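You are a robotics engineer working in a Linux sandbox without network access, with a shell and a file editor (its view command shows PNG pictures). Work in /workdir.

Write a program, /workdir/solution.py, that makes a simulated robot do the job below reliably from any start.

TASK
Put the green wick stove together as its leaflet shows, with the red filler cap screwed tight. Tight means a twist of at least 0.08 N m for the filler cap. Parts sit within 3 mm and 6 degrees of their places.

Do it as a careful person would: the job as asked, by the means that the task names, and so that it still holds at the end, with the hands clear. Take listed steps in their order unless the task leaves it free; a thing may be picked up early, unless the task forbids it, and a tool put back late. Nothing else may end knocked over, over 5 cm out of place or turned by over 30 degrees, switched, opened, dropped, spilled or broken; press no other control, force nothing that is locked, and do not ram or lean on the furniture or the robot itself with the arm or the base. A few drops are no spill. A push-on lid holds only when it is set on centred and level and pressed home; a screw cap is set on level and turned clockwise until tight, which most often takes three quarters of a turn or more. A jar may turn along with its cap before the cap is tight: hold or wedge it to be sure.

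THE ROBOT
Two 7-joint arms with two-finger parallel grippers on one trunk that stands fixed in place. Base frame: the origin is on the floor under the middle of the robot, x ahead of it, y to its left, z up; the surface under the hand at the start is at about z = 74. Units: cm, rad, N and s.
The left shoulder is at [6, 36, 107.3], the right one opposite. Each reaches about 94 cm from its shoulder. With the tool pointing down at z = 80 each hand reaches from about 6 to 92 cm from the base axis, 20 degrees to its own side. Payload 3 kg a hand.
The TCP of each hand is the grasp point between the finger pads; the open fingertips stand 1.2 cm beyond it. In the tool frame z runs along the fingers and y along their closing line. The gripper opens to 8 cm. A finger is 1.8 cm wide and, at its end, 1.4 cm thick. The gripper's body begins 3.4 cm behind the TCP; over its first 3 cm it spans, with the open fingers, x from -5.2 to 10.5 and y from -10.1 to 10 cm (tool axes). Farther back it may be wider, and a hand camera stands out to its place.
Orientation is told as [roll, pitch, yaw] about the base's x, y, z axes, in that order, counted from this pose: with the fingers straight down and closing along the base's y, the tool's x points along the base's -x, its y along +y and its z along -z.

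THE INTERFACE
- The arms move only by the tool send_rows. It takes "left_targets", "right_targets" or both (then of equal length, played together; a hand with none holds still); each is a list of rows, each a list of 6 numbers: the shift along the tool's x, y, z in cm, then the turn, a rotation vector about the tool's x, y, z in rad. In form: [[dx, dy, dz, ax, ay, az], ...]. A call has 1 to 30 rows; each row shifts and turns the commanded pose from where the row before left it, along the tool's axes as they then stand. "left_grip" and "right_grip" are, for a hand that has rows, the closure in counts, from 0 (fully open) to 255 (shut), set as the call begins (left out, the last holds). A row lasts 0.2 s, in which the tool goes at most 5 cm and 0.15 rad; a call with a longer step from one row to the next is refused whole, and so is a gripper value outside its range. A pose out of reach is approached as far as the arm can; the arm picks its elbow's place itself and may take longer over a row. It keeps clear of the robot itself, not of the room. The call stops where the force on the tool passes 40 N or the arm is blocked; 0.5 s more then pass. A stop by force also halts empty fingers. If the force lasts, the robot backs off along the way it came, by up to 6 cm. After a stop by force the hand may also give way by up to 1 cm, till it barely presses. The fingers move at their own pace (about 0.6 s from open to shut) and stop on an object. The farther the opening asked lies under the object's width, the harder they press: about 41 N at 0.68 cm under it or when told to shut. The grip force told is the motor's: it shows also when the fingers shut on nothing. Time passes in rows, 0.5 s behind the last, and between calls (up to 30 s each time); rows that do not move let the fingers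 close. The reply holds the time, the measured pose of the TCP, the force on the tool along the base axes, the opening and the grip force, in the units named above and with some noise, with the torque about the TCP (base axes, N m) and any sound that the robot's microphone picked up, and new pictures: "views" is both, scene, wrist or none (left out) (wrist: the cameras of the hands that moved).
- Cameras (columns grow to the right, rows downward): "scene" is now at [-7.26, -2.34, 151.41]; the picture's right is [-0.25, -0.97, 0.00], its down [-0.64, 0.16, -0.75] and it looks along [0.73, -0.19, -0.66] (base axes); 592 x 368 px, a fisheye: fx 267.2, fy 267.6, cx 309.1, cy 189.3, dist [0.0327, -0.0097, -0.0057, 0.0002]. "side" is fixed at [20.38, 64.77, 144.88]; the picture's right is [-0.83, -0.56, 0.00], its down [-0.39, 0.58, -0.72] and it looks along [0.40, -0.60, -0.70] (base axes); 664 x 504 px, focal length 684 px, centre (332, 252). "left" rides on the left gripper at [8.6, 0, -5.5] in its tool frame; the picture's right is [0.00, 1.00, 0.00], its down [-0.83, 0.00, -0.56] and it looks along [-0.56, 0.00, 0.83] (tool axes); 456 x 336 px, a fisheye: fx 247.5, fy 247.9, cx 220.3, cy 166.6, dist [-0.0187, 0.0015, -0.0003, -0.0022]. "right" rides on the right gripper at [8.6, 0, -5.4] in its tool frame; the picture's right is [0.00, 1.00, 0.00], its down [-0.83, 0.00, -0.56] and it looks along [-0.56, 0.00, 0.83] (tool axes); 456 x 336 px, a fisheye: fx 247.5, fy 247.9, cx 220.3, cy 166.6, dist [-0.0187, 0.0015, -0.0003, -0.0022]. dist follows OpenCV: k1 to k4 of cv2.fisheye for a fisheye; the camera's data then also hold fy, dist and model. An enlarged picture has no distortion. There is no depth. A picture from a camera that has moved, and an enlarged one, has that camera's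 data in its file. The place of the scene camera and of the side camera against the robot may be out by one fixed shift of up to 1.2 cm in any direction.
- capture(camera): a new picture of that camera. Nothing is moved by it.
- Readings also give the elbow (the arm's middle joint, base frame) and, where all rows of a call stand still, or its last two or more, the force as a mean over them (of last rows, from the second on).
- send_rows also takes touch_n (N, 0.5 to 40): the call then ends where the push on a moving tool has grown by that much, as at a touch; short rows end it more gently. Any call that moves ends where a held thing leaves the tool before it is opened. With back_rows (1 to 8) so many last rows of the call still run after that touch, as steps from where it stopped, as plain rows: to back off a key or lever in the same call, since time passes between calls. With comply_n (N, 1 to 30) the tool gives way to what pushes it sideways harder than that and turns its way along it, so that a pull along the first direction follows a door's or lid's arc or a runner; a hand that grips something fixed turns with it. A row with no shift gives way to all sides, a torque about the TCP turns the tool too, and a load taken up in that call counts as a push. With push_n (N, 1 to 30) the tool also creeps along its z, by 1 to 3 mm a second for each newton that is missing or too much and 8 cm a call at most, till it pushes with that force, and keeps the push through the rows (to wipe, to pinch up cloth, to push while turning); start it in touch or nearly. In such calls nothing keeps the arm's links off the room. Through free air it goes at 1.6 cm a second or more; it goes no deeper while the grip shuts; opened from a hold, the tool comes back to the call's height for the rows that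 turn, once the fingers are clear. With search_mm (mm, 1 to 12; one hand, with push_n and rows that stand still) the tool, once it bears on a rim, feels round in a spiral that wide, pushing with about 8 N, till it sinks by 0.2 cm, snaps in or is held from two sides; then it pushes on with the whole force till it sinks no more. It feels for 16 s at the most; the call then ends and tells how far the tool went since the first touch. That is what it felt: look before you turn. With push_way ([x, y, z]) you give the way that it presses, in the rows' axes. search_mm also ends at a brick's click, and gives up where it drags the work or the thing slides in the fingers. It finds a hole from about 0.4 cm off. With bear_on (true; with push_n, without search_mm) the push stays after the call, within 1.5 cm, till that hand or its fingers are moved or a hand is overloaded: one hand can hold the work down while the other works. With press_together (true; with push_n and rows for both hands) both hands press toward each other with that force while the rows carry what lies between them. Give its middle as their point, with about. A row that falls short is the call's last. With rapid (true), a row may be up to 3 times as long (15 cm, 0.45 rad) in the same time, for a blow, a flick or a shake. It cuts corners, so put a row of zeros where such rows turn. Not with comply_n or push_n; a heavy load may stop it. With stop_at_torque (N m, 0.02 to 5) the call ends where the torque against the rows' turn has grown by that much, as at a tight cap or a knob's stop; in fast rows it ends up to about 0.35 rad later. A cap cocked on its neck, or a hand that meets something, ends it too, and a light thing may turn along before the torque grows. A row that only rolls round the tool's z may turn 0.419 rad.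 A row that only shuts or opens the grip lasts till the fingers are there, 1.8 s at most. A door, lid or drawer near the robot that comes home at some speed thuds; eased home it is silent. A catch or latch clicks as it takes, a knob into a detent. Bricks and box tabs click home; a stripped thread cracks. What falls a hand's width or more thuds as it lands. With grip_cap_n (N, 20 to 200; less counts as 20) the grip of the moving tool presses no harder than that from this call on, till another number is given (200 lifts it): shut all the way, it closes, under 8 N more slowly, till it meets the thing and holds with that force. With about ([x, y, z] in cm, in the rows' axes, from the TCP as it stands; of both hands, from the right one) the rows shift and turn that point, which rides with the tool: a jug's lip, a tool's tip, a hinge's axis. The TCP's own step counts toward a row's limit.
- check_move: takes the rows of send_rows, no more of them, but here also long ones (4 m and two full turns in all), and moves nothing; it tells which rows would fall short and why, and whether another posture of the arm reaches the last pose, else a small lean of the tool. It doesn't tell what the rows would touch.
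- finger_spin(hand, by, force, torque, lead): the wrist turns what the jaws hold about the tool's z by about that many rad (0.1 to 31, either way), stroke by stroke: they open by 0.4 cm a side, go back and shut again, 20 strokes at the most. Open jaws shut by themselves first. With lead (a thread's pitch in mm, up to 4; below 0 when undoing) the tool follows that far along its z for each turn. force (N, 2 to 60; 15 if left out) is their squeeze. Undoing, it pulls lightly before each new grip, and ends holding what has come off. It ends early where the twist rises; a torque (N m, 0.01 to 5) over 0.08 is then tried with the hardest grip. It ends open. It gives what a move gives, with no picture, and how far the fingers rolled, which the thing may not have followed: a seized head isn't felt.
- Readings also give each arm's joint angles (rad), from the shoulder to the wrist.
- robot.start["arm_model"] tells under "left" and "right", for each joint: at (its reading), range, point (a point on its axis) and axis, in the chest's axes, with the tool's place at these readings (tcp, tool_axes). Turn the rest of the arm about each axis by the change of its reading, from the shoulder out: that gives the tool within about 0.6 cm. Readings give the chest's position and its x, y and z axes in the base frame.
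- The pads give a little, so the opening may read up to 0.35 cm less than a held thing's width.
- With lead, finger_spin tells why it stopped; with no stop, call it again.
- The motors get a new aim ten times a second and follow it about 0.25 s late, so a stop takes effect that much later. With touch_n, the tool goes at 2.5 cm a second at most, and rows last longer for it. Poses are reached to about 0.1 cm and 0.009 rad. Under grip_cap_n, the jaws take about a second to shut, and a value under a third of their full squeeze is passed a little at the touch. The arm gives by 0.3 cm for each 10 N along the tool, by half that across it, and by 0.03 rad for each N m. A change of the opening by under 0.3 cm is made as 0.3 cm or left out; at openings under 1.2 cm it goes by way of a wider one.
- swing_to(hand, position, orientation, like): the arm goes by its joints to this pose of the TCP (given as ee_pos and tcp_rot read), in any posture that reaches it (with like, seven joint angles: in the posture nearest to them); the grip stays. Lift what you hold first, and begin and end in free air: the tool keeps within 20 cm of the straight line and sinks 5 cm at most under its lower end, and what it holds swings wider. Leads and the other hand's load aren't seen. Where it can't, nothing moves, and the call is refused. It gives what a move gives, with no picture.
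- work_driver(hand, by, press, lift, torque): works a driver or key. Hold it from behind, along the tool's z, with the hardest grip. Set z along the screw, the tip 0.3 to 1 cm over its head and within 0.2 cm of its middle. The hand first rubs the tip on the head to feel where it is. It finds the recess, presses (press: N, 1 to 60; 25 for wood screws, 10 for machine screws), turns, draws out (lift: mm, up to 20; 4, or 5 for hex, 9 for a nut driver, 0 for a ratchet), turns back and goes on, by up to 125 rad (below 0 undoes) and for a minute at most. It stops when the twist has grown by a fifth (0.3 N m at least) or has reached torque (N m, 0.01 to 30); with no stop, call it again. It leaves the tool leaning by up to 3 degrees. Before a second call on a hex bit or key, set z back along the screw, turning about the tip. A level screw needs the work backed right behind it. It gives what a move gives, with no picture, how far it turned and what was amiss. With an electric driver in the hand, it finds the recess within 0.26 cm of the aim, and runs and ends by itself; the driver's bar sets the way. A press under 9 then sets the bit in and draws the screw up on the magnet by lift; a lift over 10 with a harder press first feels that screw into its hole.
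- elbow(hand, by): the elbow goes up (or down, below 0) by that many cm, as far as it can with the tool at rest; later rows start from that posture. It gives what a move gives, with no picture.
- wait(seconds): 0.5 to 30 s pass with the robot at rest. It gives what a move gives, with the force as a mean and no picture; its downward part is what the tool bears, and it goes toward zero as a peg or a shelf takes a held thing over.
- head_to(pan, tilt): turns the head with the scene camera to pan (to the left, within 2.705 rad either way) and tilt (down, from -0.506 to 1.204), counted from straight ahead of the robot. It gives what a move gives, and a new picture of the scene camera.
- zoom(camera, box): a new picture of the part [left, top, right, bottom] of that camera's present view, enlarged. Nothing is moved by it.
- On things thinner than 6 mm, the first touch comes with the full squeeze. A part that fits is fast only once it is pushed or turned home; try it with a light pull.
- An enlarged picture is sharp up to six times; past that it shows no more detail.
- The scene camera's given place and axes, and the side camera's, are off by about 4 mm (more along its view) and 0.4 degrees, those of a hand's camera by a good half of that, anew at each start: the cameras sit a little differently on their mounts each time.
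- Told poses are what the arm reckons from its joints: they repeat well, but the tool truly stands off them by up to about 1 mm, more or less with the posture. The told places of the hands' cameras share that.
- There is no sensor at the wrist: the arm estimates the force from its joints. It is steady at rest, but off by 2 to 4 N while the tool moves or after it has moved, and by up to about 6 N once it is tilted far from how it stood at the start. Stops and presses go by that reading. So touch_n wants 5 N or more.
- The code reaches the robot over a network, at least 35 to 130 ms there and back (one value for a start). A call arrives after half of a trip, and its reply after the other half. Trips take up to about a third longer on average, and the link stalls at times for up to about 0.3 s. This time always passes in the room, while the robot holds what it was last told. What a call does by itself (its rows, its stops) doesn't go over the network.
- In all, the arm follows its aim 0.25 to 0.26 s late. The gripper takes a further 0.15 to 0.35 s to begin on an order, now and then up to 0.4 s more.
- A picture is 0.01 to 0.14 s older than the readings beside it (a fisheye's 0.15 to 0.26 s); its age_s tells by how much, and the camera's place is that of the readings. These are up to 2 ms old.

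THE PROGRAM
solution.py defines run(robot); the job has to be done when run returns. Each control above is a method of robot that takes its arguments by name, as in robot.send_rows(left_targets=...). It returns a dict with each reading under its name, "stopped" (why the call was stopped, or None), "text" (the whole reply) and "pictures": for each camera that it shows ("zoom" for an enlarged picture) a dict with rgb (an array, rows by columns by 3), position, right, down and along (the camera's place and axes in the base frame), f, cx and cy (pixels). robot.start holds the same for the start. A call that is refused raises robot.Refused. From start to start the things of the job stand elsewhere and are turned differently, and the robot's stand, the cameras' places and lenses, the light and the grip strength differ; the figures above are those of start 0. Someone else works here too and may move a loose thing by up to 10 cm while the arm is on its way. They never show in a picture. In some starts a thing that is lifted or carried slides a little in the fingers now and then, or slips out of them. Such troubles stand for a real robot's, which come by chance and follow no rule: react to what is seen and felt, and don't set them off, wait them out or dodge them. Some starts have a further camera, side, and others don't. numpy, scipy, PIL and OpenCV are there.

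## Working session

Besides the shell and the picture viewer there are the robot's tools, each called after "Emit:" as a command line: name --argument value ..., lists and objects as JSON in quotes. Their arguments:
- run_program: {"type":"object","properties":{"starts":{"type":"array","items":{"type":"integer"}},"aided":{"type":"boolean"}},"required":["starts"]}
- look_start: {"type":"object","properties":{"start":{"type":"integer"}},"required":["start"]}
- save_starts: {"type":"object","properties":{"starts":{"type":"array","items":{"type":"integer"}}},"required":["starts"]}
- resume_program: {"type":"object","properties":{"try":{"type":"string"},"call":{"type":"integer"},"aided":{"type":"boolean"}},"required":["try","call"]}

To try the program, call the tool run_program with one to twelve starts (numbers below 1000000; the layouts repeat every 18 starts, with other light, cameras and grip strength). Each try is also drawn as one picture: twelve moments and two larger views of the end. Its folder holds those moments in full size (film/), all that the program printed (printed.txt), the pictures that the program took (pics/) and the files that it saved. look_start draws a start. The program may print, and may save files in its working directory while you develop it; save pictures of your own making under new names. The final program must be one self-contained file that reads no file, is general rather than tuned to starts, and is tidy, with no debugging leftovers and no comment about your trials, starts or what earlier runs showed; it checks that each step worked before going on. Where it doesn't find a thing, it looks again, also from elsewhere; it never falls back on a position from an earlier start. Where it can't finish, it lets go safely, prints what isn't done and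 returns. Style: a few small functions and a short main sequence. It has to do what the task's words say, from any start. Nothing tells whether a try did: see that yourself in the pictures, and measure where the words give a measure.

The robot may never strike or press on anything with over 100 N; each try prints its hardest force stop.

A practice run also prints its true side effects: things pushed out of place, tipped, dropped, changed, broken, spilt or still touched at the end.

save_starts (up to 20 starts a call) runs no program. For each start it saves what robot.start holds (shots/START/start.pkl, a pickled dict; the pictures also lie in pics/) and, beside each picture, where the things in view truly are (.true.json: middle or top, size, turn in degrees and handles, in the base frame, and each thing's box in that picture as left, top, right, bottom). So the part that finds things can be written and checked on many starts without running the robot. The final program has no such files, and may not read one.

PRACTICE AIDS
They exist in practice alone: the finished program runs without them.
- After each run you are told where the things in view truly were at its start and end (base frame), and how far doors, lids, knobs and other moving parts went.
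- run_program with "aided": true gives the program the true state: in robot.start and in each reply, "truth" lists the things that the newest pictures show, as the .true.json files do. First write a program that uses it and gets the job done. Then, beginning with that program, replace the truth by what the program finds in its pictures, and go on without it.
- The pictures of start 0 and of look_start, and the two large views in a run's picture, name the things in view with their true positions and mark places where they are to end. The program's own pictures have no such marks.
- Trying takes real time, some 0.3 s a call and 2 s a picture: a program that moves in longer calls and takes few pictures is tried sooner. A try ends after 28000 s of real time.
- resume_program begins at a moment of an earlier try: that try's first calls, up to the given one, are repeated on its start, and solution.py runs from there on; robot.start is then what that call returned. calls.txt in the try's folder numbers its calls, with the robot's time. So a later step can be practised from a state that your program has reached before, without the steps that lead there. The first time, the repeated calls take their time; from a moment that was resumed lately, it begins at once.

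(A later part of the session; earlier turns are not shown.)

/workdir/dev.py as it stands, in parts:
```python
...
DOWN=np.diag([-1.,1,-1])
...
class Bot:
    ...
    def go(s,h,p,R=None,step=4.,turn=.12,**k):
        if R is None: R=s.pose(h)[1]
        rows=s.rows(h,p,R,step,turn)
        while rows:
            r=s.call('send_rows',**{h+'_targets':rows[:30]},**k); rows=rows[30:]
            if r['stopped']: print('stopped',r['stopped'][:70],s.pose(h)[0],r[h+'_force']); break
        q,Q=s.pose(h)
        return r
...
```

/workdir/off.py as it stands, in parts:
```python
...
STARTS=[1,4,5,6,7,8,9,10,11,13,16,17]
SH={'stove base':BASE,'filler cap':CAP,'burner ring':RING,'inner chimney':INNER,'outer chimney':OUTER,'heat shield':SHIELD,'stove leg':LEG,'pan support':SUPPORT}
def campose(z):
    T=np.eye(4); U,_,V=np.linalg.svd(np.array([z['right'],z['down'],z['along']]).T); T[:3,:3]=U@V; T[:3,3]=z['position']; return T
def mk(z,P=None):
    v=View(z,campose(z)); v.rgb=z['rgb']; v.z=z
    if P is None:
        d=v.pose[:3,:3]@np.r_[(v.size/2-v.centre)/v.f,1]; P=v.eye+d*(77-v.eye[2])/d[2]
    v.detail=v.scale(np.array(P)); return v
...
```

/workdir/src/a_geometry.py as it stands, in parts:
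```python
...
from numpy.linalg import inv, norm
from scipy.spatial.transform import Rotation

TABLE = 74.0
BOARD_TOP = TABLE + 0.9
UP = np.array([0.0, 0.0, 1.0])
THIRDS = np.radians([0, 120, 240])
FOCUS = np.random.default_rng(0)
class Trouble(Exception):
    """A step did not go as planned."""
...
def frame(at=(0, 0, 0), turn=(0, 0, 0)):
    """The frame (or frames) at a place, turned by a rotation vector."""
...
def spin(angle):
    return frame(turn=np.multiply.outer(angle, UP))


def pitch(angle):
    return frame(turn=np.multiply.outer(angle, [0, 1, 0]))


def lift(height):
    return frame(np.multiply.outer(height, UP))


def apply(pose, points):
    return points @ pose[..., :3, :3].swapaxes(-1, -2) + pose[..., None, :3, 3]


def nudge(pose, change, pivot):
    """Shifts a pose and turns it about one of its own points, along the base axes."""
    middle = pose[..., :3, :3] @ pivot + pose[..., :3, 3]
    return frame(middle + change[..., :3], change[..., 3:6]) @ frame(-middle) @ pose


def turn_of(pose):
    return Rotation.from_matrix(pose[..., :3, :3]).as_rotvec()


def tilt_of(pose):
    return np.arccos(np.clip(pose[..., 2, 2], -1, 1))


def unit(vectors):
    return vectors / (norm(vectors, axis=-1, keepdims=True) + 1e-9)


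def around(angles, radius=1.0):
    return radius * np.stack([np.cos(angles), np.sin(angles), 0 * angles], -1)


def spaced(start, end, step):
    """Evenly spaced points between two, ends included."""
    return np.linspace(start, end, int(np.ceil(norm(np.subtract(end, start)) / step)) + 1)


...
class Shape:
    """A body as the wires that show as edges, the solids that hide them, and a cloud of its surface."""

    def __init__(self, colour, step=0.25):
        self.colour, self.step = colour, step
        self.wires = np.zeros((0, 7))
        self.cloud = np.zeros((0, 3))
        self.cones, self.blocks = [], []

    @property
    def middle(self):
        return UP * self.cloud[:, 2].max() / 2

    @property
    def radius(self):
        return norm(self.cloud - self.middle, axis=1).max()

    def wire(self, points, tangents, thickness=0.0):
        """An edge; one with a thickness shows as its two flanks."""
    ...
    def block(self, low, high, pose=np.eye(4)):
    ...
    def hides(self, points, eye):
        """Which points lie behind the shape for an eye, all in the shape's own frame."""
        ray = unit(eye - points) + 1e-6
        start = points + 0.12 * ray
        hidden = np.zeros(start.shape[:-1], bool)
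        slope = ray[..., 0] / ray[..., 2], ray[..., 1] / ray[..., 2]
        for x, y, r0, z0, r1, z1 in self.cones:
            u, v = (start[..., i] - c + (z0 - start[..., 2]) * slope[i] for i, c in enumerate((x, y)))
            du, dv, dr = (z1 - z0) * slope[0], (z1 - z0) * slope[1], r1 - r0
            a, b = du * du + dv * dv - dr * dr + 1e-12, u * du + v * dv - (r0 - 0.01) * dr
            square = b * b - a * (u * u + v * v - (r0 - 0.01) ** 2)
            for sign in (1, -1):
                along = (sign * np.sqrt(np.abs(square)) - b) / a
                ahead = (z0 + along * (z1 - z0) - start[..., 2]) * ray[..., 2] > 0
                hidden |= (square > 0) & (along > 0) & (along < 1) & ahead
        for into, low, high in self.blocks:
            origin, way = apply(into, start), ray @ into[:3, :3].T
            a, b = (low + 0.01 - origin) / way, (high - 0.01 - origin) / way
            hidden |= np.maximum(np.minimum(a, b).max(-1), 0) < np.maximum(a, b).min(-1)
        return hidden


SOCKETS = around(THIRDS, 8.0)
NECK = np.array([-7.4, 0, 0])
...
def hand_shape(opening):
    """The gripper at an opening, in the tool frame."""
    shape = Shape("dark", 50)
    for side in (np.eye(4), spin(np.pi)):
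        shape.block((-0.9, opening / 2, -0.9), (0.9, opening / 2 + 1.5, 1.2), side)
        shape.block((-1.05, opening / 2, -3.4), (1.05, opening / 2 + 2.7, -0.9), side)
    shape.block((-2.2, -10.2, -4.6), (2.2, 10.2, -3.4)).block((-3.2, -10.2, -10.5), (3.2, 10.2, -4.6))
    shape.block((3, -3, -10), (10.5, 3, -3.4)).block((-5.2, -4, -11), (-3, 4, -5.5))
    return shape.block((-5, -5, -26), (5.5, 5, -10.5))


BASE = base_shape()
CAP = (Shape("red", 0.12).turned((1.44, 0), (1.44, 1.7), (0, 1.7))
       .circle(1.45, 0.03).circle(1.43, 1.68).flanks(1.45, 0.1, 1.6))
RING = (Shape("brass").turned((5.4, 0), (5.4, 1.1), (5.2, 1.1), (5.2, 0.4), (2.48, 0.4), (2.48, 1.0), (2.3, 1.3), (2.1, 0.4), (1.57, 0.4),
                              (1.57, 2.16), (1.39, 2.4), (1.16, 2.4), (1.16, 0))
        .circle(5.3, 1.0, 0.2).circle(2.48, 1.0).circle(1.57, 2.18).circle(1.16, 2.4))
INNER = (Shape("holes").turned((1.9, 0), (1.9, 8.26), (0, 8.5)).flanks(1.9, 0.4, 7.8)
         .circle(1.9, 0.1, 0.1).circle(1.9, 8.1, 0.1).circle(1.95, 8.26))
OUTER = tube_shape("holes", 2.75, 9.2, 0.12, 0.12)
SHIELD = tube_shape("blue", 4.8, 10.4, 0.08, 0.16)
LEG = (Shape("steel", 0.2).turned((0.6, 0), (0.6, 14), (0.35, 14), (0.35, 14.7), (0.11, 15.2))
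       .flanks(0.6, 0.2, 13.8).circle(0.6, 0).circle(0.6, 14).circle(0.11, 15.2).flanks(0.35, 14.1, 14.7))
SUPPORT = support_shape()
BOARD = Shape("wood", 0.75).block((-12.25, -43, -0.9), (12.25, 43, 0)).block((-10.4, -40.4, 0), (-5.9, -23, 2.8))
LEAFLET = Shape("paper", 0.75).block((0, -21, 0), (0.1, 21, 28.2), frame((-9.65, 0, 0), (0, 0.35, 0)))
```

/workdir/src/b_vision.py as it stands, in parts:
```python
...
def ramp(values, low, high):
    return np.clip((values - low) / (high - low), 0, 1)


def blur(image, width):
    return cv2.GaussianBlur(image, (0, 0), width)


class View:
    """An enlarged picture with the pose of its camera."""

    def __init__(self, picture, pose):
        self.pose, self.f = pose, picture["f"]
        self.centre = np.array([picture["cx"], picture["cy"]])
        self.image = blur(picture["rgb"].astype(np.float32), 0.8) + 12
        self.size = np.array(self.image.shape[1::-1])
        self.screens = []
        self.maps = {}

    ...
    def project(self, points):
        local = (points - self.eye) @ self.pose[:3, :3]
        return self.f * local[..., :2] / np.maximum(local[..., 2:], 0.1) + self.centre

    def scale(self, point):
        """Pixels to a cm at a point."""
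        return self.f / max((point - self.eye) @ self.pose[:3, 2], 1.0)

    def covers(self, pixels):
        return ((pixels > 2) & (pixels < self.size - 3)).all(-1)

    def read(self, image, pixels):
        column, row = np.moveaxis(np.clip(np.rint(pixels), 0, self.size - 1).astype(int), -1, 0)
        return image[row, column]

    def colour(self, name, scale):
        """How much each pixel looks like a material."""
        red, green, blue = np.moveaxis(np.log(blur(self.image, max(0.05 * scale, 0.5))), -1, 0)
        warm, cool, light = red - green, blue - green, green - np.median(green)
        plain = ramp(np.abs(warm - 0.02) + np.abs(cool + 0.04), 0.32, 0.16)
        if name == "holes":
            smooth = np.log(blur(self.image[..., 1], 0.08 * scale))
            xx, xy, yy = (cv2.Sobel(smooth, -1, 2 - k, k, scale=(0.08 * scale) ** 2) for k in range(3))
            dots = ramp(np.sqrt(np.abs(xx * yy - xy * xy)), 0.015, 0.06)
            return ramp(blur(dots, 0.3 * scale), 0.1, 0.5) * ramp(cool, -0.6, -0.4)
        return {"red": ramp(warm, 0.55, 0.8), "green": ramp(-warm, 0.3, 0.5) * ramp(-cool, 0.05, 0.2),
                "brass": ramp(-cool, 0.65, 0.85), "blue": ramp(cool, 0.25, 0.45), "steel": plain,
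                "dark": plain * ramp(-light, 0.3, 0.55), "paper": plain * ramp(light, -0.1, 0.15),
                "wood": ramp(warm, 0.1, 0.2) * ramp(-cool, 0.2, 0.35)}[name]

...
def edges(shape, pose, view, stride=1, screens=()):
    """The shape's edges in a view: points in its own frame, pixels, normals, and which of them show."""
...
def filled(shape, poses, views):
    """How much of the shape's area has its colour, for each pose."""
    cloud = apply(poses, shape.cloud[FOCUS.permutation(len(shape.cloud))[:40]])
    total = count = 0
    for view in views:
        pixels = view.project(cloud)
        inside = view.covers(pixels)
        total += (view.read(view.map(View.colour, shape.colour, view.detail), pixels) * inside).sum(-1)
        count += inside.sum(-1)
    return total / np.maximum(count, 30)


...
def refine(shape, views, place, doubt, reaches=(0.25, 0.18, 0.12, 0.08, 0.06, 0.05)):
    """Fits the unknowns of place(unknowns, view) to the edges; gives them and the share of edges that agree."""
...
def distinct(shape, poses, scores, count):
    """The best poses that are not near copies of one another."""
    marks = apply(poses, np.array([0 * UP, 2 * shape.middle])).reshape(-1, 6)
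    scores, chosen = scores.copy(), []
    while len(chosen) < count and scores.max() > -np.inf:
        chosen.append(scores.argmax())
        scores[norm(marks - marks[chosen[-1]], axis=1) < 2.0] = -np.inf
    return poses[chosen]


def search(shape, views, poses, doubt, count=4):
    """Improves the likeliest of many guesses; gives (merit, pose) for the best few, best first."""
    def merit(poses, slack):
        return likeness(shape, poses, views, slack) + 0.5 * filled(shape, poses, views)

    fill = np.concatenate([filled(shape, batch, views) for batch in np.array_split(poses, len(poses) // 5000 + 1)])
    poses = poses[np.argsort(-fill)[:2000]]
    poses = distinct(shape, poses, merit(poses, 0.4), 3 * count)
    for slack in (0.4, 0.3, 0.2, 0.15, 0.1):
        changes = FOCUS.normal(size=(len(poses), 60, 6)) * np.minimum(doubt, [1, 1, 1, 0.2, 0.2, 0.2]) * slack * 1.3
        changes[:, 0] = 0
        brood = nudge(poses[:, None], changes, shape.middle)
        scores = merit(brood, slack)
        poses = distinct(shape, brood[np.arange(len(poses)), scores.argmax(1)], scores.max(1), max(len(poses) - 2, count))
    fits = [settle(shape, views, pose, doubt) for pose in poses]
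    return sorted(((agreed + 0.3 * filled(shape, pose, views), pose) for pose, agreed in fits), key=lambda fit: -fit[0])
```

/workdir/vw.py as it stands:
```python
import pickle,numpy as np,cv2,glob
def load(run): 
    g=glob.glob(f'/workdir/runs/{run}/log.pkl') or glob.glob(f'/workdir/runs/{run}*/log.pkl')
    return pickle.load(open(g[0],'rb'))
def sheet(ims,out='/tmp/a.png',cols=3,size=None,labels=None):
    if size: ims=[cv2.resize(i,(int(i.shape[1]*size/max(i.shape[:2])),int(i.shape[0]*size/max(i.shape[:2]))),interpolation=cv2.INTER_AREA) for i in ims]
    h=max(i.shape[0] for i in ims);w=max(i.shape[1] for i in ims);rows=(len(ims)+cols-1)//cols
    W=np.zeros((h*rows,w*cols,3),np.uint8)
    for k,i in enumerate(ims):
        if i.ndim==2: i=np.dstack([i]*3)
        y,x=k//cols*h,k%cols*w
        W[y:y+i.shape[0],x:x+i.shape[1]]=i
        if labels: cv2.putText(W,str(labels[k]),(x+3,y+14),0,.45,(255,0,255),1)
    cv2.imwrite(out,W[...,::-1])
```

View /tmp/b.png

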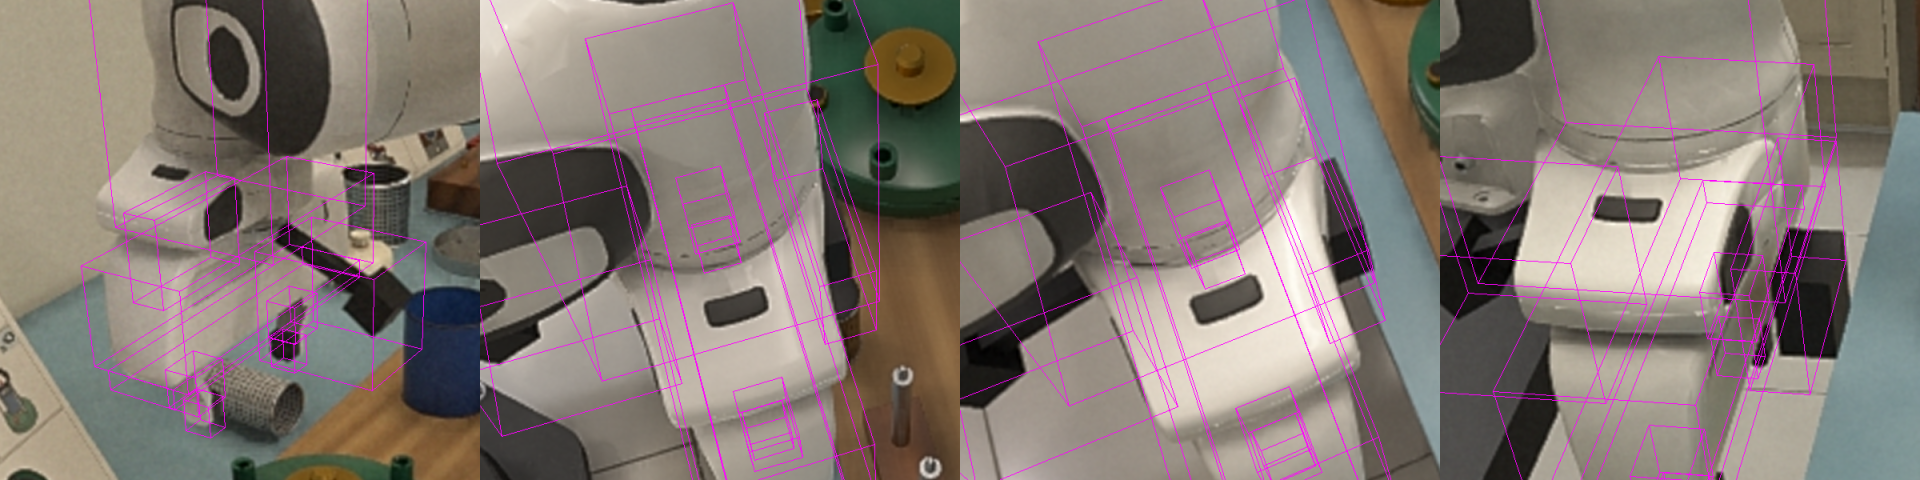

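View /tmp/a.png

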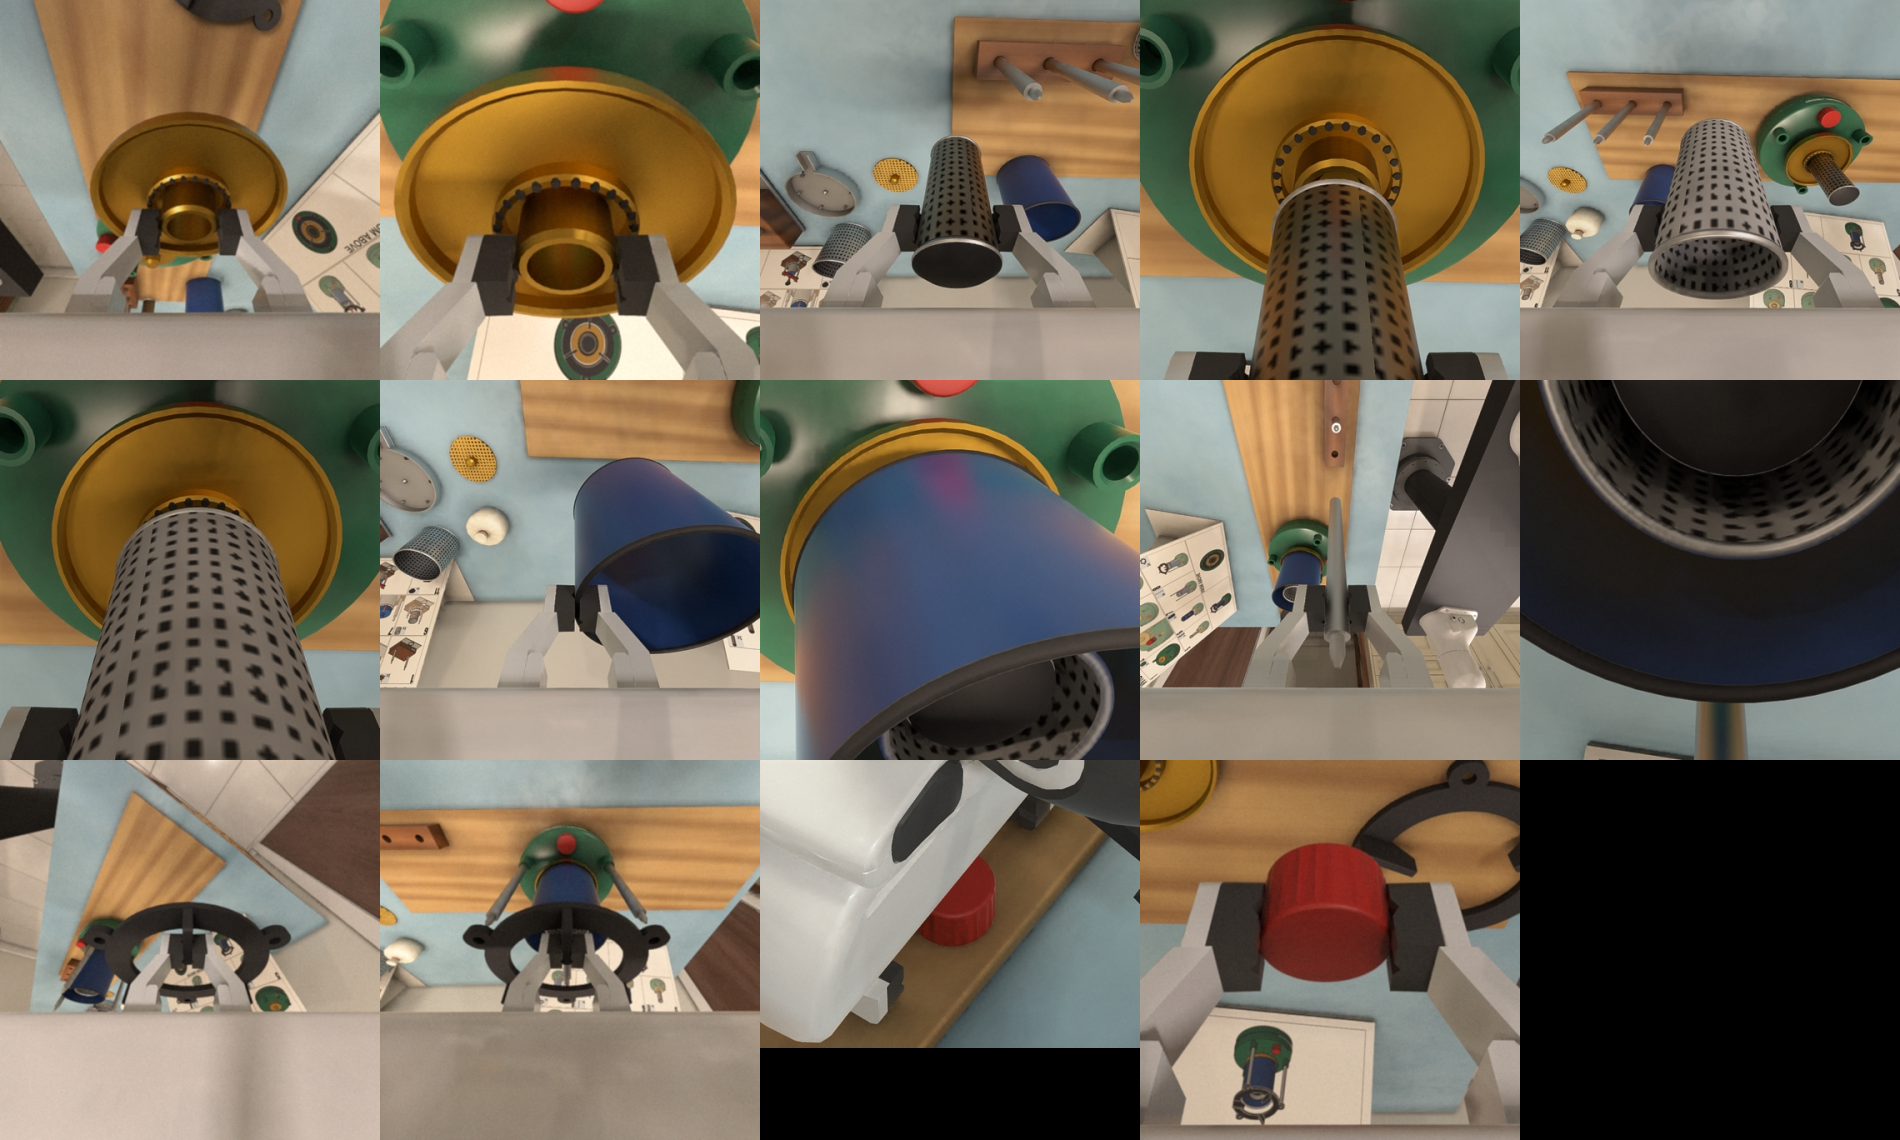

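```bash
cd /workdir && python - <<'EOF'
s=open('src/a_geometry.py').read()
s=s.replace('''            hidden |= np.maximum(np.minimum(a, b).max(-1), 0) < np.maximum(a, b).min(-1)
        return hidden
''','''            enter, leave = np.maximum(np.minimum(a, b).max(-1), 0), np.maximum(a, b).min(-1)
            hidden |= (enter < leave) & (leave < norm(eye - start, axis=-1))
        return hidden

    def gaps(self, poses, cloud):
        """The distance from each of the shape's blocks to the nearest point of a cloud, for each pose."""
        gaps = []
        for into, low, high in self.blocks:
            local = apply((frame(-(low + high) / 2) @ into @ inv(poses)).astype(np.float32), cloud.astype(np.float32))
            outside = np.maximum(np.abs(local) - ((high - low) / 2).astype(np.float32), 0)
            gaps.append(np.sqrt(np.einsum("...i,...i", outside, outside).min(-1, initial=400)))
        return np.stack(gaps, -1)
''')
s=s.replace("return shape.block((-5, -5, -26), (5.5, 5, -10.5))","return shape.block((-7, -7, -26), (7, 7, -10.5))")
s=s.replace("shape.block((3, -3, -10), (10.5, 3, -3.4))","shape.block((6, -2.2, -10.5), (10.7, 2.2, -3.4))")
s=s.replace('"""The gripper at an opening, in the tool frame."""','"""The gripper at an opening, in the tool frame; the first four blocks are its fingers."""')
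s=s.replace('''THIRDS =''','''DOWN = np.diag([-1.0, 1.0, -1.0, 1.0])
THIRDS =''').replace('FOCUS','DICE')
s=s.replace('''    @property
    def middle(self):''','''    @functools.cached_property
    def middle(self):''').replace('''    @property
    def radius(self):''','''    @functools.cached_property
    def radius(self):''')
s=s.replace('''def unit(vectors):''','''def place_of(pose):
    return pose[..., :3, 3]


def respin(pose, like, turns):
    """Of the poses that look the same, the one that is turned most like another."""
    options = pose @ spin(turns)
    return options[np.einsum("nij,ij->n", options[:, :3, :3], like[:3, :3]).argmax()]


def unit(vectors):''')
s+='''

# ---------------------------------------------------------------- parts

ROUND = np.radians(np.arange(0, 360, 15))
LEANS = (0, 12, -12, 24, -24, 35, -35, 45, -45)


def holds(at, leans=LEANS, backs=(0, 0.3, 0.6), turns=(0,)):
    """Tool poses on a part: leaning about the closing line, and drawn back a little from the grasp point."""
    return [frame(at) @ spin(turn) @ pitch(np.radians(lean)) @ DOWN @ lift(-back)
            for turn in turns for lean in leans for back in backs]


class Part:
    """How a kind of part is gripped and where it belongs, in the frame of the stove's base."""

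    def __init__(self, shape, width, grips, seats, stages, steepest=36, turns=ROUND):
        self.shape, self.width, self.turns = shape, width, turns
        self.seats = frame(np.reshape(seats, (-1, 3)))
        self.stages = stages
        self.steepest = np.radians(steepest)
        self.approach, self.release = min(width + 2.4, 8.0), width + 1.0
        grips = np.array(grips)
        self.grips = grips[hand_shape(self.approach).gaps(grips, shape.cloud).min(-1) > 0.15]
        self.bounds = Shape(None, 50).block(shape.cloud.min(0), shape.cloud.max(0))


def tube_holds(height):
    return holds((height - 1.3) * UP) + holds(height / 2 * UP, (75, -75, 90, -90, 135, -135), (0, 0.6))


PARTS = {
    "filler cap": Part(CAP, 2.8, holds(1.5 * UP) + holds(0.85 * UP, (90, -90, 135, -135)), NECK + 5 * UP, (2.6,), 1),
    "burner ring": Part(RING, 3.1, holds(2.7 * UP, LEANS[:5]), 7.2 * UP, (3.0,)),
    "inner chimney": Part(INNER, 4.0, tube_holds(8.5), 7.6 * UP, (3.4,)),
    "outer chimney": Part(OUTER, 5.8, tube_holds(9.2), 7.6 * UP, (10.2, 2.0)),
    "heat shield": Part(SHIELD, 0.3, holds((0, 4.8, 10.5), turns=(0, np.pi)), 7.6 * UP, (11.0, 2.0)),
    "pan support": Part(SUPPORT, 0.6, holds((-4.8, 0, 2.15), LEANS[:5], turns=(0, np.pi)), 19 * UP, (2.6,), turns=THIRDS),
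}
LEGS = ("first leg", "second leg", "third leg")
PARTS.update(dict.fromkeys(LEGS, Part(LEG, 1.2, holds(12.8 * UP, backs=(0, 1.3)), SOCKETS + 5 * UP, (3.8,), 46)))
RACK_HOLES = np.array([[-8.15, y, 0] for y in (-25.9, -31.7, -37.5)])
ORDER = ("filler cap", "burner ring", "inner chimney", "outer chimney", "heat shield", *LEGS, "pan support")
'''
open('src/a_geometry.py','w').write(s)
s=open('src/b_vision.py').read()
s=s.replace('FOCUS','DICE')
s=s.replace('''    def __init__(self, picture, pose):
        self.pose, self.f = pose, picture["f"]''','''    def __init__(self, picture, pose, target, tint=(0, 0)):
        self.pose, self.f, self.tint = pose, picture["f"], tint''')
s=s.replace('''        self.screens = []
''','''        self.detail = self.scale(target)
        self.screens = []
''')
s=s.replace('''    def colour(self, name, scale):
        """How much each pixel looks like a material."""
        red, green, blue = np.moveaxis(np.log(blur(self.image, max(0.05 * scale, 0.5))), -1, 0)
        warm, cool, light = red - green, blue - green, green - np.median(green)
        plain = ramp(np.abs(warm - 0.02) + np.abs(cool + 0.04), 0.32, 0.16)
        if name == "holes":
            smooth = np.log(blur(self.image[..., 1], 0.08 * scale))
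            xx, xy, yy = (cv2.Sobel(smooth, -1, 2 - k, k, scale=(0.08 * scale) ** 2) for k in range(3))
            dots = ramp(np.sqrt(np.abs(xx * yy - xy * xy)), 0.015, 0.06)
            return ramp(blur(dots, 0.3 * scale), 0.1, 0.5) * ramp(cool, -0.6, -0.4)
''','''    def tones(self):
        """Red and blue against green, and brightness against the picture's own, as logarithms."""
        red, green, blue = np.moveaxis(np.log(blur(self.image, np.clip(0.05 * self.detail, 0.5, 2))), -1, 0)
        return red - green - self.tint[0], blue - green - self.tint[1], green - np.median(green)

    def colour(self, name):
        """How much each pixel looks like a material."""
        warm, cool, light = self.tones()
        plain = ramp(np.abs(warm - 0.03) + np.abs(cool + 0.04), 0.3, 0.14)
        if name == "holes":
            dot = 0.08 * self.detail
            smooth = np.log(blur(self.image[..., 1], dot))
            xx, xy, yy = (cv2.Sobel(smooth, -1, 2 - k, k, scale=dot ** 2) for k in range(3))
            dots = ramp(np.sqrt(np.abs(xx * yy - xy * xy)), 0.015, 0.06)
            return ramp(blur(dots, 4 * dot), 0.1, 0.5) * ramp(cool, -0.6, -0.4)
''')
s=s.replace('''"red": ramp(warm, 0.55, 0.8), "green": ramp(-warm, 0.3, 0.5) * ramp(-cool, 0.05, 0.2),
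                "brass": ramp(-cool, 0.65, 0.85), "blue": ramp(cool, 0.25, 0.45), "steel": plain,''','''"red": ramp(warm, 0.5, 0.7), "green": ramp(-warm, 0.15, 0.3) * ramp(-cool, 0.08, 0.2),
                "brass": ramp(-cool, 0.55, 0.75), "blue": ramp(cool, 0.15, 0.35), "steel": plain,''')
s=s.replace('ramp(warm, 0.1, 0.2) * ramp(-cool, 0.2, 0.35)','ramp(warm, 0.03, 0.13) * ramp(-cool, 0.12, 0.24)')
s=s.replace("View.colour, shape.colour, view.detail)","View.colour, shape.colour)")
s=s.replace("marks = apply(poses, np.array([0 * UP, 2 * shape.middle])).reshape(-1, 6)","marks = apply(poses, shape.middle + np.outer([-4, 4], UP)).reshape(-1, 6)")
s=s.replace('''    fill = np.concatenate([filled(shape, batch, views) for batch in np.array_split(poses, len(poses) // 5000 + 1)])
    poses = poses[np.argsort(-fill)[:2000]]
    poses = distinct(shape, poses, merit(poses, 0.4), 3 * count)
''','''    poses = poses[np.argsort(-in_batches(lambda batch: filled(shape, batch, views), poses, 2000))[:2500]]
    poses = distinct(shape, poses, in_batches(lambda batch: merit(batch, 0.4), poses, 300), 3 * count)
''')
s=s.replace('''def search(''','''def in_batches(function, items, size):
    return np.concatenate([function(items[k:k + size]) for k in range(0, len(items), size)])


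def search(''')
open('src/b_vision.py','w').write(s)
s=open('off.py').read()
s=s.replace('''    v=View(z,campose(z)); v.rgb''','''    v=View(z,campose(z),np.zeros(3)); v.rgb''')
open('off.py','w').write(s)
EOF
cat > src/c_robot.py <<'EOF'


# ---------------------------------------------------------------- the robot

def camera_pose(picture):
    pose = frame(picture["position"])
    pose[:3, :3] = Rotation.from_matrix(np.array([picture[axis] for axis in ("right", "down", "along")]).T).as_matrix()
    return pose


class Link:
    """The robot, with its newest readings."""

    def __init__(self, robot):
        self.robot, self.readings = robot, dict(robot.start)

    def call(self, control, **arguments):
        try:
            reply = getattr(self.robot, control)(**arguments)
        except self.robot.Refused as refusal:
            raise Trouble(f"{control} was refused: {refusal}") from refusal
        self.readings.update(reply)
        return reply


class Camera:
    """A fisheye camera, with what has been learnt of its mount and its colour cast."""

    def __init__(self, link, name):
        self.link, self.name = link, name
        self.lens = link.robot.start["pictures"][name]
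        self.error, self.tint = np.eye(4), np.zeros(2)

    def enlarge(self, pose, points, margin):
        """A view of some points and a margin in cm about them, the camera being at a pose."""
        lens, local = self.lens, apply(inv(pose @ self.error), points)
        angle = np.arctan2(norm(local[:, :2], axis=1), local[:, 2])
        bent = angle * np.polyval([*lens["dist"][::-1], 1], np.minimum(angle, 1.2) ** 2)
        pixels = lens["f"] * bent[:, None] * unit(local[:, :2]) + [lens["cx"], lens["cy"]]
        border = lens["f"] * margin / norm(local, axis=1, keepdims=True)
        size = lens["rgb"].shape[1::-1]
        low, high = np.clip((pixels - border).min(0), 0, size), np.clip((pixels + border).max(0), 0, size)
        if (high - low).min() < 12:
            raise Trouble("the place to look at is out of view")
        picture = self.link.call("zoom", camera=self.name, box=[*low.tolist(), *high.tolist()])["pictures"]["zoom"]
        return View(picture, camera_pose(picture) @ self.error, points.mean(0), self.tint)


class Arm:
    """One arm: what it can reach, and its moves."""

    def __init__(self, link, side):
        self.link, self.side = link, side
        self.sign = 1 if side == "left" else -1
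        self.shoulder = np.array([6.0, 36.0 * self.sign, 107.3])
        self.rest = frame((36, 50 * self.sign, 112)) @ DOWN
        self.camera = Camera(link, side)
        self.mount = inv(self.pose) @ camera_pose(self.camera.lens)
        self.holding, self.held = None, None

    def reading(self, name):
        return self.link.readings[f"{self.side}_{name}"]

    @property
    def pose(self):
        return frame(self.reading("ee_pos"), Rotation.from_euler("xyz", self.reading("tcp_rot")).as_rotvec()) @ DOWN

    @property
    def hand(self):
        return hand_shape(round(max(self.reading("opening"), 0.0), 1))

    def wrist(self, poses):
        """Where the middle of the wrist stands for tool poses."""
        axis = poses[..., :3, 2]
        flange = place_of(poses) - 20.7 * axis
        outward = flange - self.shoulder
        return flange - 8.8 * unit(outward - (outward * axis).sum(-1, keepdims=True) * axis)

    def angles(self, poses):
        """The tool's lean, the wrist's turn from the middle of its range, and the heading that goes with that."""
        lean = unit(np.cross(poses[..., :3, 2], UP)) * tilt_of(poses @ DOWN)[..., None]
        level = frame(turn=-lean) @ poses @ DOWN
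        outward = place_of(poses) - self.shoulder
        middle = np.arctan2(outward[..., 1], outward[..., 0]) - self.sign * np.pi / 4
        wound = (np.arctan2(level[..., 1, 0], level[..., 0, 0]) - middle + np.pi) % (2 * np.pi) - np.pi
        return lean, wound, middle + wound

    def strain(self, poses, rise=0.0):
        """What tool poses cost the arm if it must also rise from them; infinite where it can't take them."""
        lean, wound, _ = self.angles(poses)
        lean = norm(lean, axis=-1)
        stretch = np.array([norm(self.wrist(lift(up) @ poses) - self.shoulder, axis=-1) for up in (0.0, rise)])
        cost = 1.5 * lean + 0.04 * wound ** 2 + 0.12 * np.maximum(stretch.max(0) - 66, 0)
        fits = (lean < 0.86) & (np.abs(wound) < 2.6) & (stretch.max(0) < 71) & (stretch.min(0) > 22)
        return np.where(fits, cost, np.inf)

    def path(self, start, end, step=4.0, turn=0.13):
        """Tool poses along the straight way between two, turning within the wrist's range."""
        lean, _, heading = self.angles(np.array([start, end]))
        swing = norm(lean[1] - lean[0]) + abs(heading[1] - heading[0])
        count = int(max(norm(place_of(end) - place_of(start)) / step, swing / turn)) + 2
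        place, lean, heading = (np.linspace(*ends, count) for ends in ((place_of(start), place_of(end)), lean, heading))
        return frame(place, lean) @ spin(heading) @ DOWN

    def rows(self, poses):
        steps = inv(poses[:-1]) @ poses[1:]
        return np.c_[place_of(steps), turn_of(steps)].tolist()

    def can_pass(self, poses):
        """Whether the robot reckons that the tool can go through these poses."""
        legs = [self.path(start, end, 200, 1.2)[1:] for start, end in zip([self.pose, *poses], poses)]
        reply = self.link.call("check_move", **{f"{self.side}_targets": self.rows(np.concatenate([[self.pose], *legs]))})
        return "fall short" not in reply["text"]

    def drive(self, target, step=4.0, **options):
        """Moves toward a pose; gives why the arm stopped early, if it did."""
        rows = self.rows(self.path(self.pose, target, step))
        for first in range(0, len(rows), 30):
            stopped = self.link.call("send_rows", **{f"{self.side}_targets": rows[first:first + 30]}, **options)["stopped"]
            if stopped:
                return stopped
        return None

    def move(self, target, step=4.0):
        stopped = self.drive(target, step)
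        miss = inv(target) @ self.pose
        if stopped or norm(place_of(miss)) > 0.8 or norm(turn_of(miss)) > 0.06:
            raise Trouble(f"the {self.side} hand did not get there: {stopped or 'out of reach'}")

    def feel(self, target, step=0.25):
        """Creeps toward a pose; tells whether it touched something on the way."""
        return bool(self.drive(target, step, touch_n=6))

    def grip(self, opening):
        counts = int(np.clip(round(255 * (1 - opening / 8)), 0, 255))
        self.link.call("send_rows", **{f"{self.side}_targets": [[0] * 6], f"{self.side}_grip": counts})
EOF
cat > src/d_bench.py <<'EOF'


# ---------------------------------------------------------------- the bench

FIXTURES = {"board": BOARD, "leaflet": LEAFLET, "base": BASE}
LOOSE = (1, 1, 1, 0.3, 0.3, 0.3)
SNUG = (0.3, 0.3, 0.3, 0.05, 0.05, 0.05)
LEVEL = (1, 1, 0.03, 0.002, 0.002, 0.3)
SURE = 0.6


def shape_of(name):
    return FIXTURES[name] if name in FIXTURES else PARTS[name].shape


@functools.lru_cache(maxsize=None)
def rests(shape):
    """The ways in which a shape may rest, about its middle and with its lowest point at height 0."""
    if shape is BASE or shape is LEAFLET:
        return spin(np.radians(np.arange(-180, 180, 10) if shape is BASE else np.arange(-40, 41, 5)))
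    tips = {CAP: (28, 90), INNER: (14, 90), OUTER: (14, 90), SHIELD: (90,), LEG: (90,)}.get(shape, ())
    ways = [spin(np.radians(np.arange(0, 120, 10)))] if shape is SUPPORT else [[np.eye(4)]]
    ways += [spin(ROUND if tip == 90 else ROUND[::3]) @ pitch(np.radians(tip)) for tip in tips]
    ways = np.concatenate(ways) @ frame(-shape.middle)
    return lift(-apply(ways, shape.cloud)[..., 2].min(-1)) @ ways


def grid(middle, spans, step):
    sides = [spaced(centre - span, centre + span, step) for centre, span in zip(middle, spans)]
    return np.stack(np.meshgrid(*sides), -1).reshape(-1, 3)


class Bench:
    """The robot's arms and cameras, and where it believes things to be."""

    def __init__(self, robot):
        self.link = Link(robot)
        self.arms = [Arm(self.link, side) for side in ("left", "right")]
        self.head = Camera(self.link, "scene")
        self.poses = {}
        self.mounted = []
        self.tight = False

    def middle(self, name):
        return apply(self.poses[name], shape_of(name).middle[None])[0]

    def bodies(self, but=()):
        """Shapes and poses of the things that stand about."""
        held = [arm.holding for arm in self.arms]
        return [(shape_of(name), pose) for name, pose in self.poses.items() if name not in (*but, *held)]

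    def cloud(self, near, within, but=()):
        cloud = np.concatenate([np.zeros((0, 3))] + [apply(pose, shape.cloud) for shape, pose in self.bodies(but)])
        return cloud[(norm((cloud - near)[:, :2], axis=1) < within) & (cloud[:, 2] > BOARD_TOP - 0.1)]

    def ground(self, points):
        """The height of the board or the table under points."""
        if "board" not in self.poses:
            return np.full(points.shape[:-1], BOARD_TOP)
        on_board = (np.abs(apply(inv(self.poses["board"]), points)[..., :2]) < BOARD.cloud.max(0)[:2]).all(-1)
        return np.where(on_board, BOARD_TOP, TABLE)

    def guesses(self, name, middle, spans, step):
        """Resting poses of a thing all over a patch, where no other thing is known to be."""
        shape, places = shape_of(name), grid(middle, (*spans, 0), step)
        places[:, 2] = TABLE if shape is LEAFLET else self.ground(places)
        for other, pose in self.bodies(but=(name, "board")):
            taken = cKDTree(apply(pose, other.cloud)[:, :2])
            places = places[taken.query(places[:, :2])[0] > min(shape.cloud[:, 0].max() - 0.8, 3) + 0.5]
        return (frame(places)[:, None] @ rests(shape)).reshape(-1, 4, 4)

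    def shift_base(self, pose):
        for name in self.mounted:
            self.poses[name] = pose @ inv(self.poses["base"]) @ self.poses[name]
        self.poses["base"] = pose

    # ---- moving about

    def crowding(self, arm, poses, opening, cloud):
        """What tool poses cost for coming near things; infinite where the hand would touch one."""
        hand = hand_shape(opening)
        corners = apply(poses, hand.cloud)
        gaps = hand.gaps(poses, cloud)
        wrist = arm.wrist(poses)
        fingers = gaps[:, :4].min(-1)
        body = np.minimum(gaps[:, 4:].min(-1), norm(cloud - wrist[:, None], axis=-1).min(-1, initial=20) - 8)
        clear = (fingers > 0.1) & (body > 0.4) & ((corners[..., 2] - self.ground(corners)).min(-1) > 0.15)
        cost = 0.15 / np.clip(fingers, 0.1, 2) + 1.2 / np.clip(body, 0.1, 4)
        return np.where(clear & (wrist[:, 2] > BOARD_TOP + 8), cost, np.inf)

    def cost(self, arm, poses, opening, rise, but=()):
        """What it costs to have the tool at each of many poses."""
        flat = poses.reshape(-1, 4, 4)
        cost = arm.strain(flat, rise)
        fit = np.isfinite(cost)
        if fit.any():
            cloud = self.cloud(place_of(flat[fit]).mean(0), 30, but)
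            cloud = cloud[cloud[:, 2] > place_of(flat[fit])[:, 2].min() - 7]
            cost[fit] += in_batches(lambda batch: self.crowding(arm, batch, opening, cloud), flat[fit], 50)
        return cost.reshape(poses.shape[:-2])

    def travel(self, arm, target):
        """Takes the tool up, across and down to a pose, no higher than it must go to pass over things."""
        other = self.arms[arm is self.arms[0]]
        if target is not arm.rest and norm(place_of(other.pose) - place_of(other.rest)) > 2:
            self.travel(other, other.rest)
        start, cloud = arm.pose, self.cloud(place_of(target), 200)
        for height in np.arange(min(start[2, 3], target[2, 3]), 125, 1.5):
            ends = [lift(max(height - pose[2, 3], 0)) @ pose for pose in (start, target)]
            way = arm.path(*ends, 3, 0.25)
            near = cloud[cloud[:, 2] > height - 22]
            near = near[cKDTree(place_of(way)[:, :2]).query(near[:, :2])[0] < 25]
            gap = min(arm.hand.gaps(way, near).min(), apply(way, arm.hand.cloud)[..., 2].min() - BOARD_TOP)
            if arm.holding:
                bounds, load = PARTS[arm.holding].bounds, way @ arm.held
                gap = min(gap, bounds.gaps(load, near).min() - 1, apply(load, bounds.cloud)[..., 2].min() - BOARD_TOP - 1)
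            if gap > 2.5:
                break
        for pose in (*ends, target):
            if np.abs(inv(pose) @ arm.pose - np.eye(4)).max() > 0.03:
                arm.move(pose, 3.0 if arm.holding else 4.0)

    def nearest_arm(self, point):
        return self.arms[int(point[1] < self.poses["base"][1, 3])]

    # ---- looking

    def look(self, arm, name, pose=None, margin=1.5):
        """A hand camera's view of a thing, with what may hide it."""
        self.link.call("wait", seconds=0.5)
        points = apply(self.poses[name] if pose is None else pose, shape_of(name).cloud)
        view = arm.camera.enlarge(arm.pose @ arm.mount, points, margin)
        view.screens = [(arm.hand, arm.pose)] + self.screens(name, view.eye, points.mean(0))
        if arm.holding not in (None, name):
            view.screens.append((shape_of(arm.holding), arm.pose @ arm.held))
        return view

    def screens(self, name, eye, point):
        """The other things that stand near the line of sight to a thing."""
        sight = spaced(eye, point, 2.0)
        return [(shape, pose) for shape, pose in self.bodies(but=(name,))
                if norm(sight - apply(pose, shape.middle[None]), axis=1).min() < shape.radius + shape_of(name).radius]

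    def hidden(self, name, points, eyes):
        """The share of some points that other things hide from each eye."""
        hidden = np.zeros((len(eyes), len(points)), bool)
        for shape, pose in self.screens(name, eyes.mean(0), points.mean(0)):
            hidden |= shape.hides(apply(inv(pose), points), apply(inv(pose), eyes)[:, None])
        return hidden.mean(1)

    def visit(self, arm, name, earlier=(), distance=9.0):
        """Takes a hand camera to where it sees a thing well, away from where earlier views were taken."""
        shape, middle = shape_of(name), self.middle(name)
        points = apply(self.poses[name], shape.cloud[::len(shape.cloud) // 25])
        aside = unit(np.cross(middle - arm.shoulder, UP))
        away = max(points[:, 2].max() - middle[2], shape.radius) + distance
        poses = np.concatenate([frame(middle, lean * aside) @ spin(ROUND) @ DOWN @ lift(-away - further)
                                for lean in (0, 0.25, 0.5) for further in (0, 6)])
        eyes = place_of(poses @ arm.mount)
        cost = self.cost(arm, poses, 8.0, 0.0) + 4 * self.hidden(name, points, eyes)
        cost += 0.04 * norm(eyes - middle, axis=1) + 0.1 * np.abs(arm.angles(poses)[2] - arm.angles(arm.pose)[2])
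        for view in earlier:
            cost += 0.2 * np.maximum(13 - norm((eyes - view.eye)[:, :2], axis=1), 0)
        if not np.isfinite(cost.min()):
            raise Trouble(f"no hand gets a view of the {name}")
        self.travel(arm, poses[cost.argmin()])

    def views_of(self, arm, name, distances=(9.0, 9.0), margin=2.0):
        views = []
        for distance in distances:
            self.visit(arm, name, views, distance)
            views.append(self.look(arm, name, margin=margin))
        return views

    def head_views(self, points, margin, pan=0.0):
        """Views of the head camera about some points, with the arms out of the way."""
        for arm in self.arms:
            self.travel(arm, arm.rest)
        pose = camera_pose(self.link.call("head_to", pan=pan, tilt=0.9)["pictures"]["scene"])
        return [self.head.enlarge(pose, point[None], margin) for point in points]
EOF
cat > src/e_find.py <<'EOF'


# ---------------------------------------------------------------- finding things

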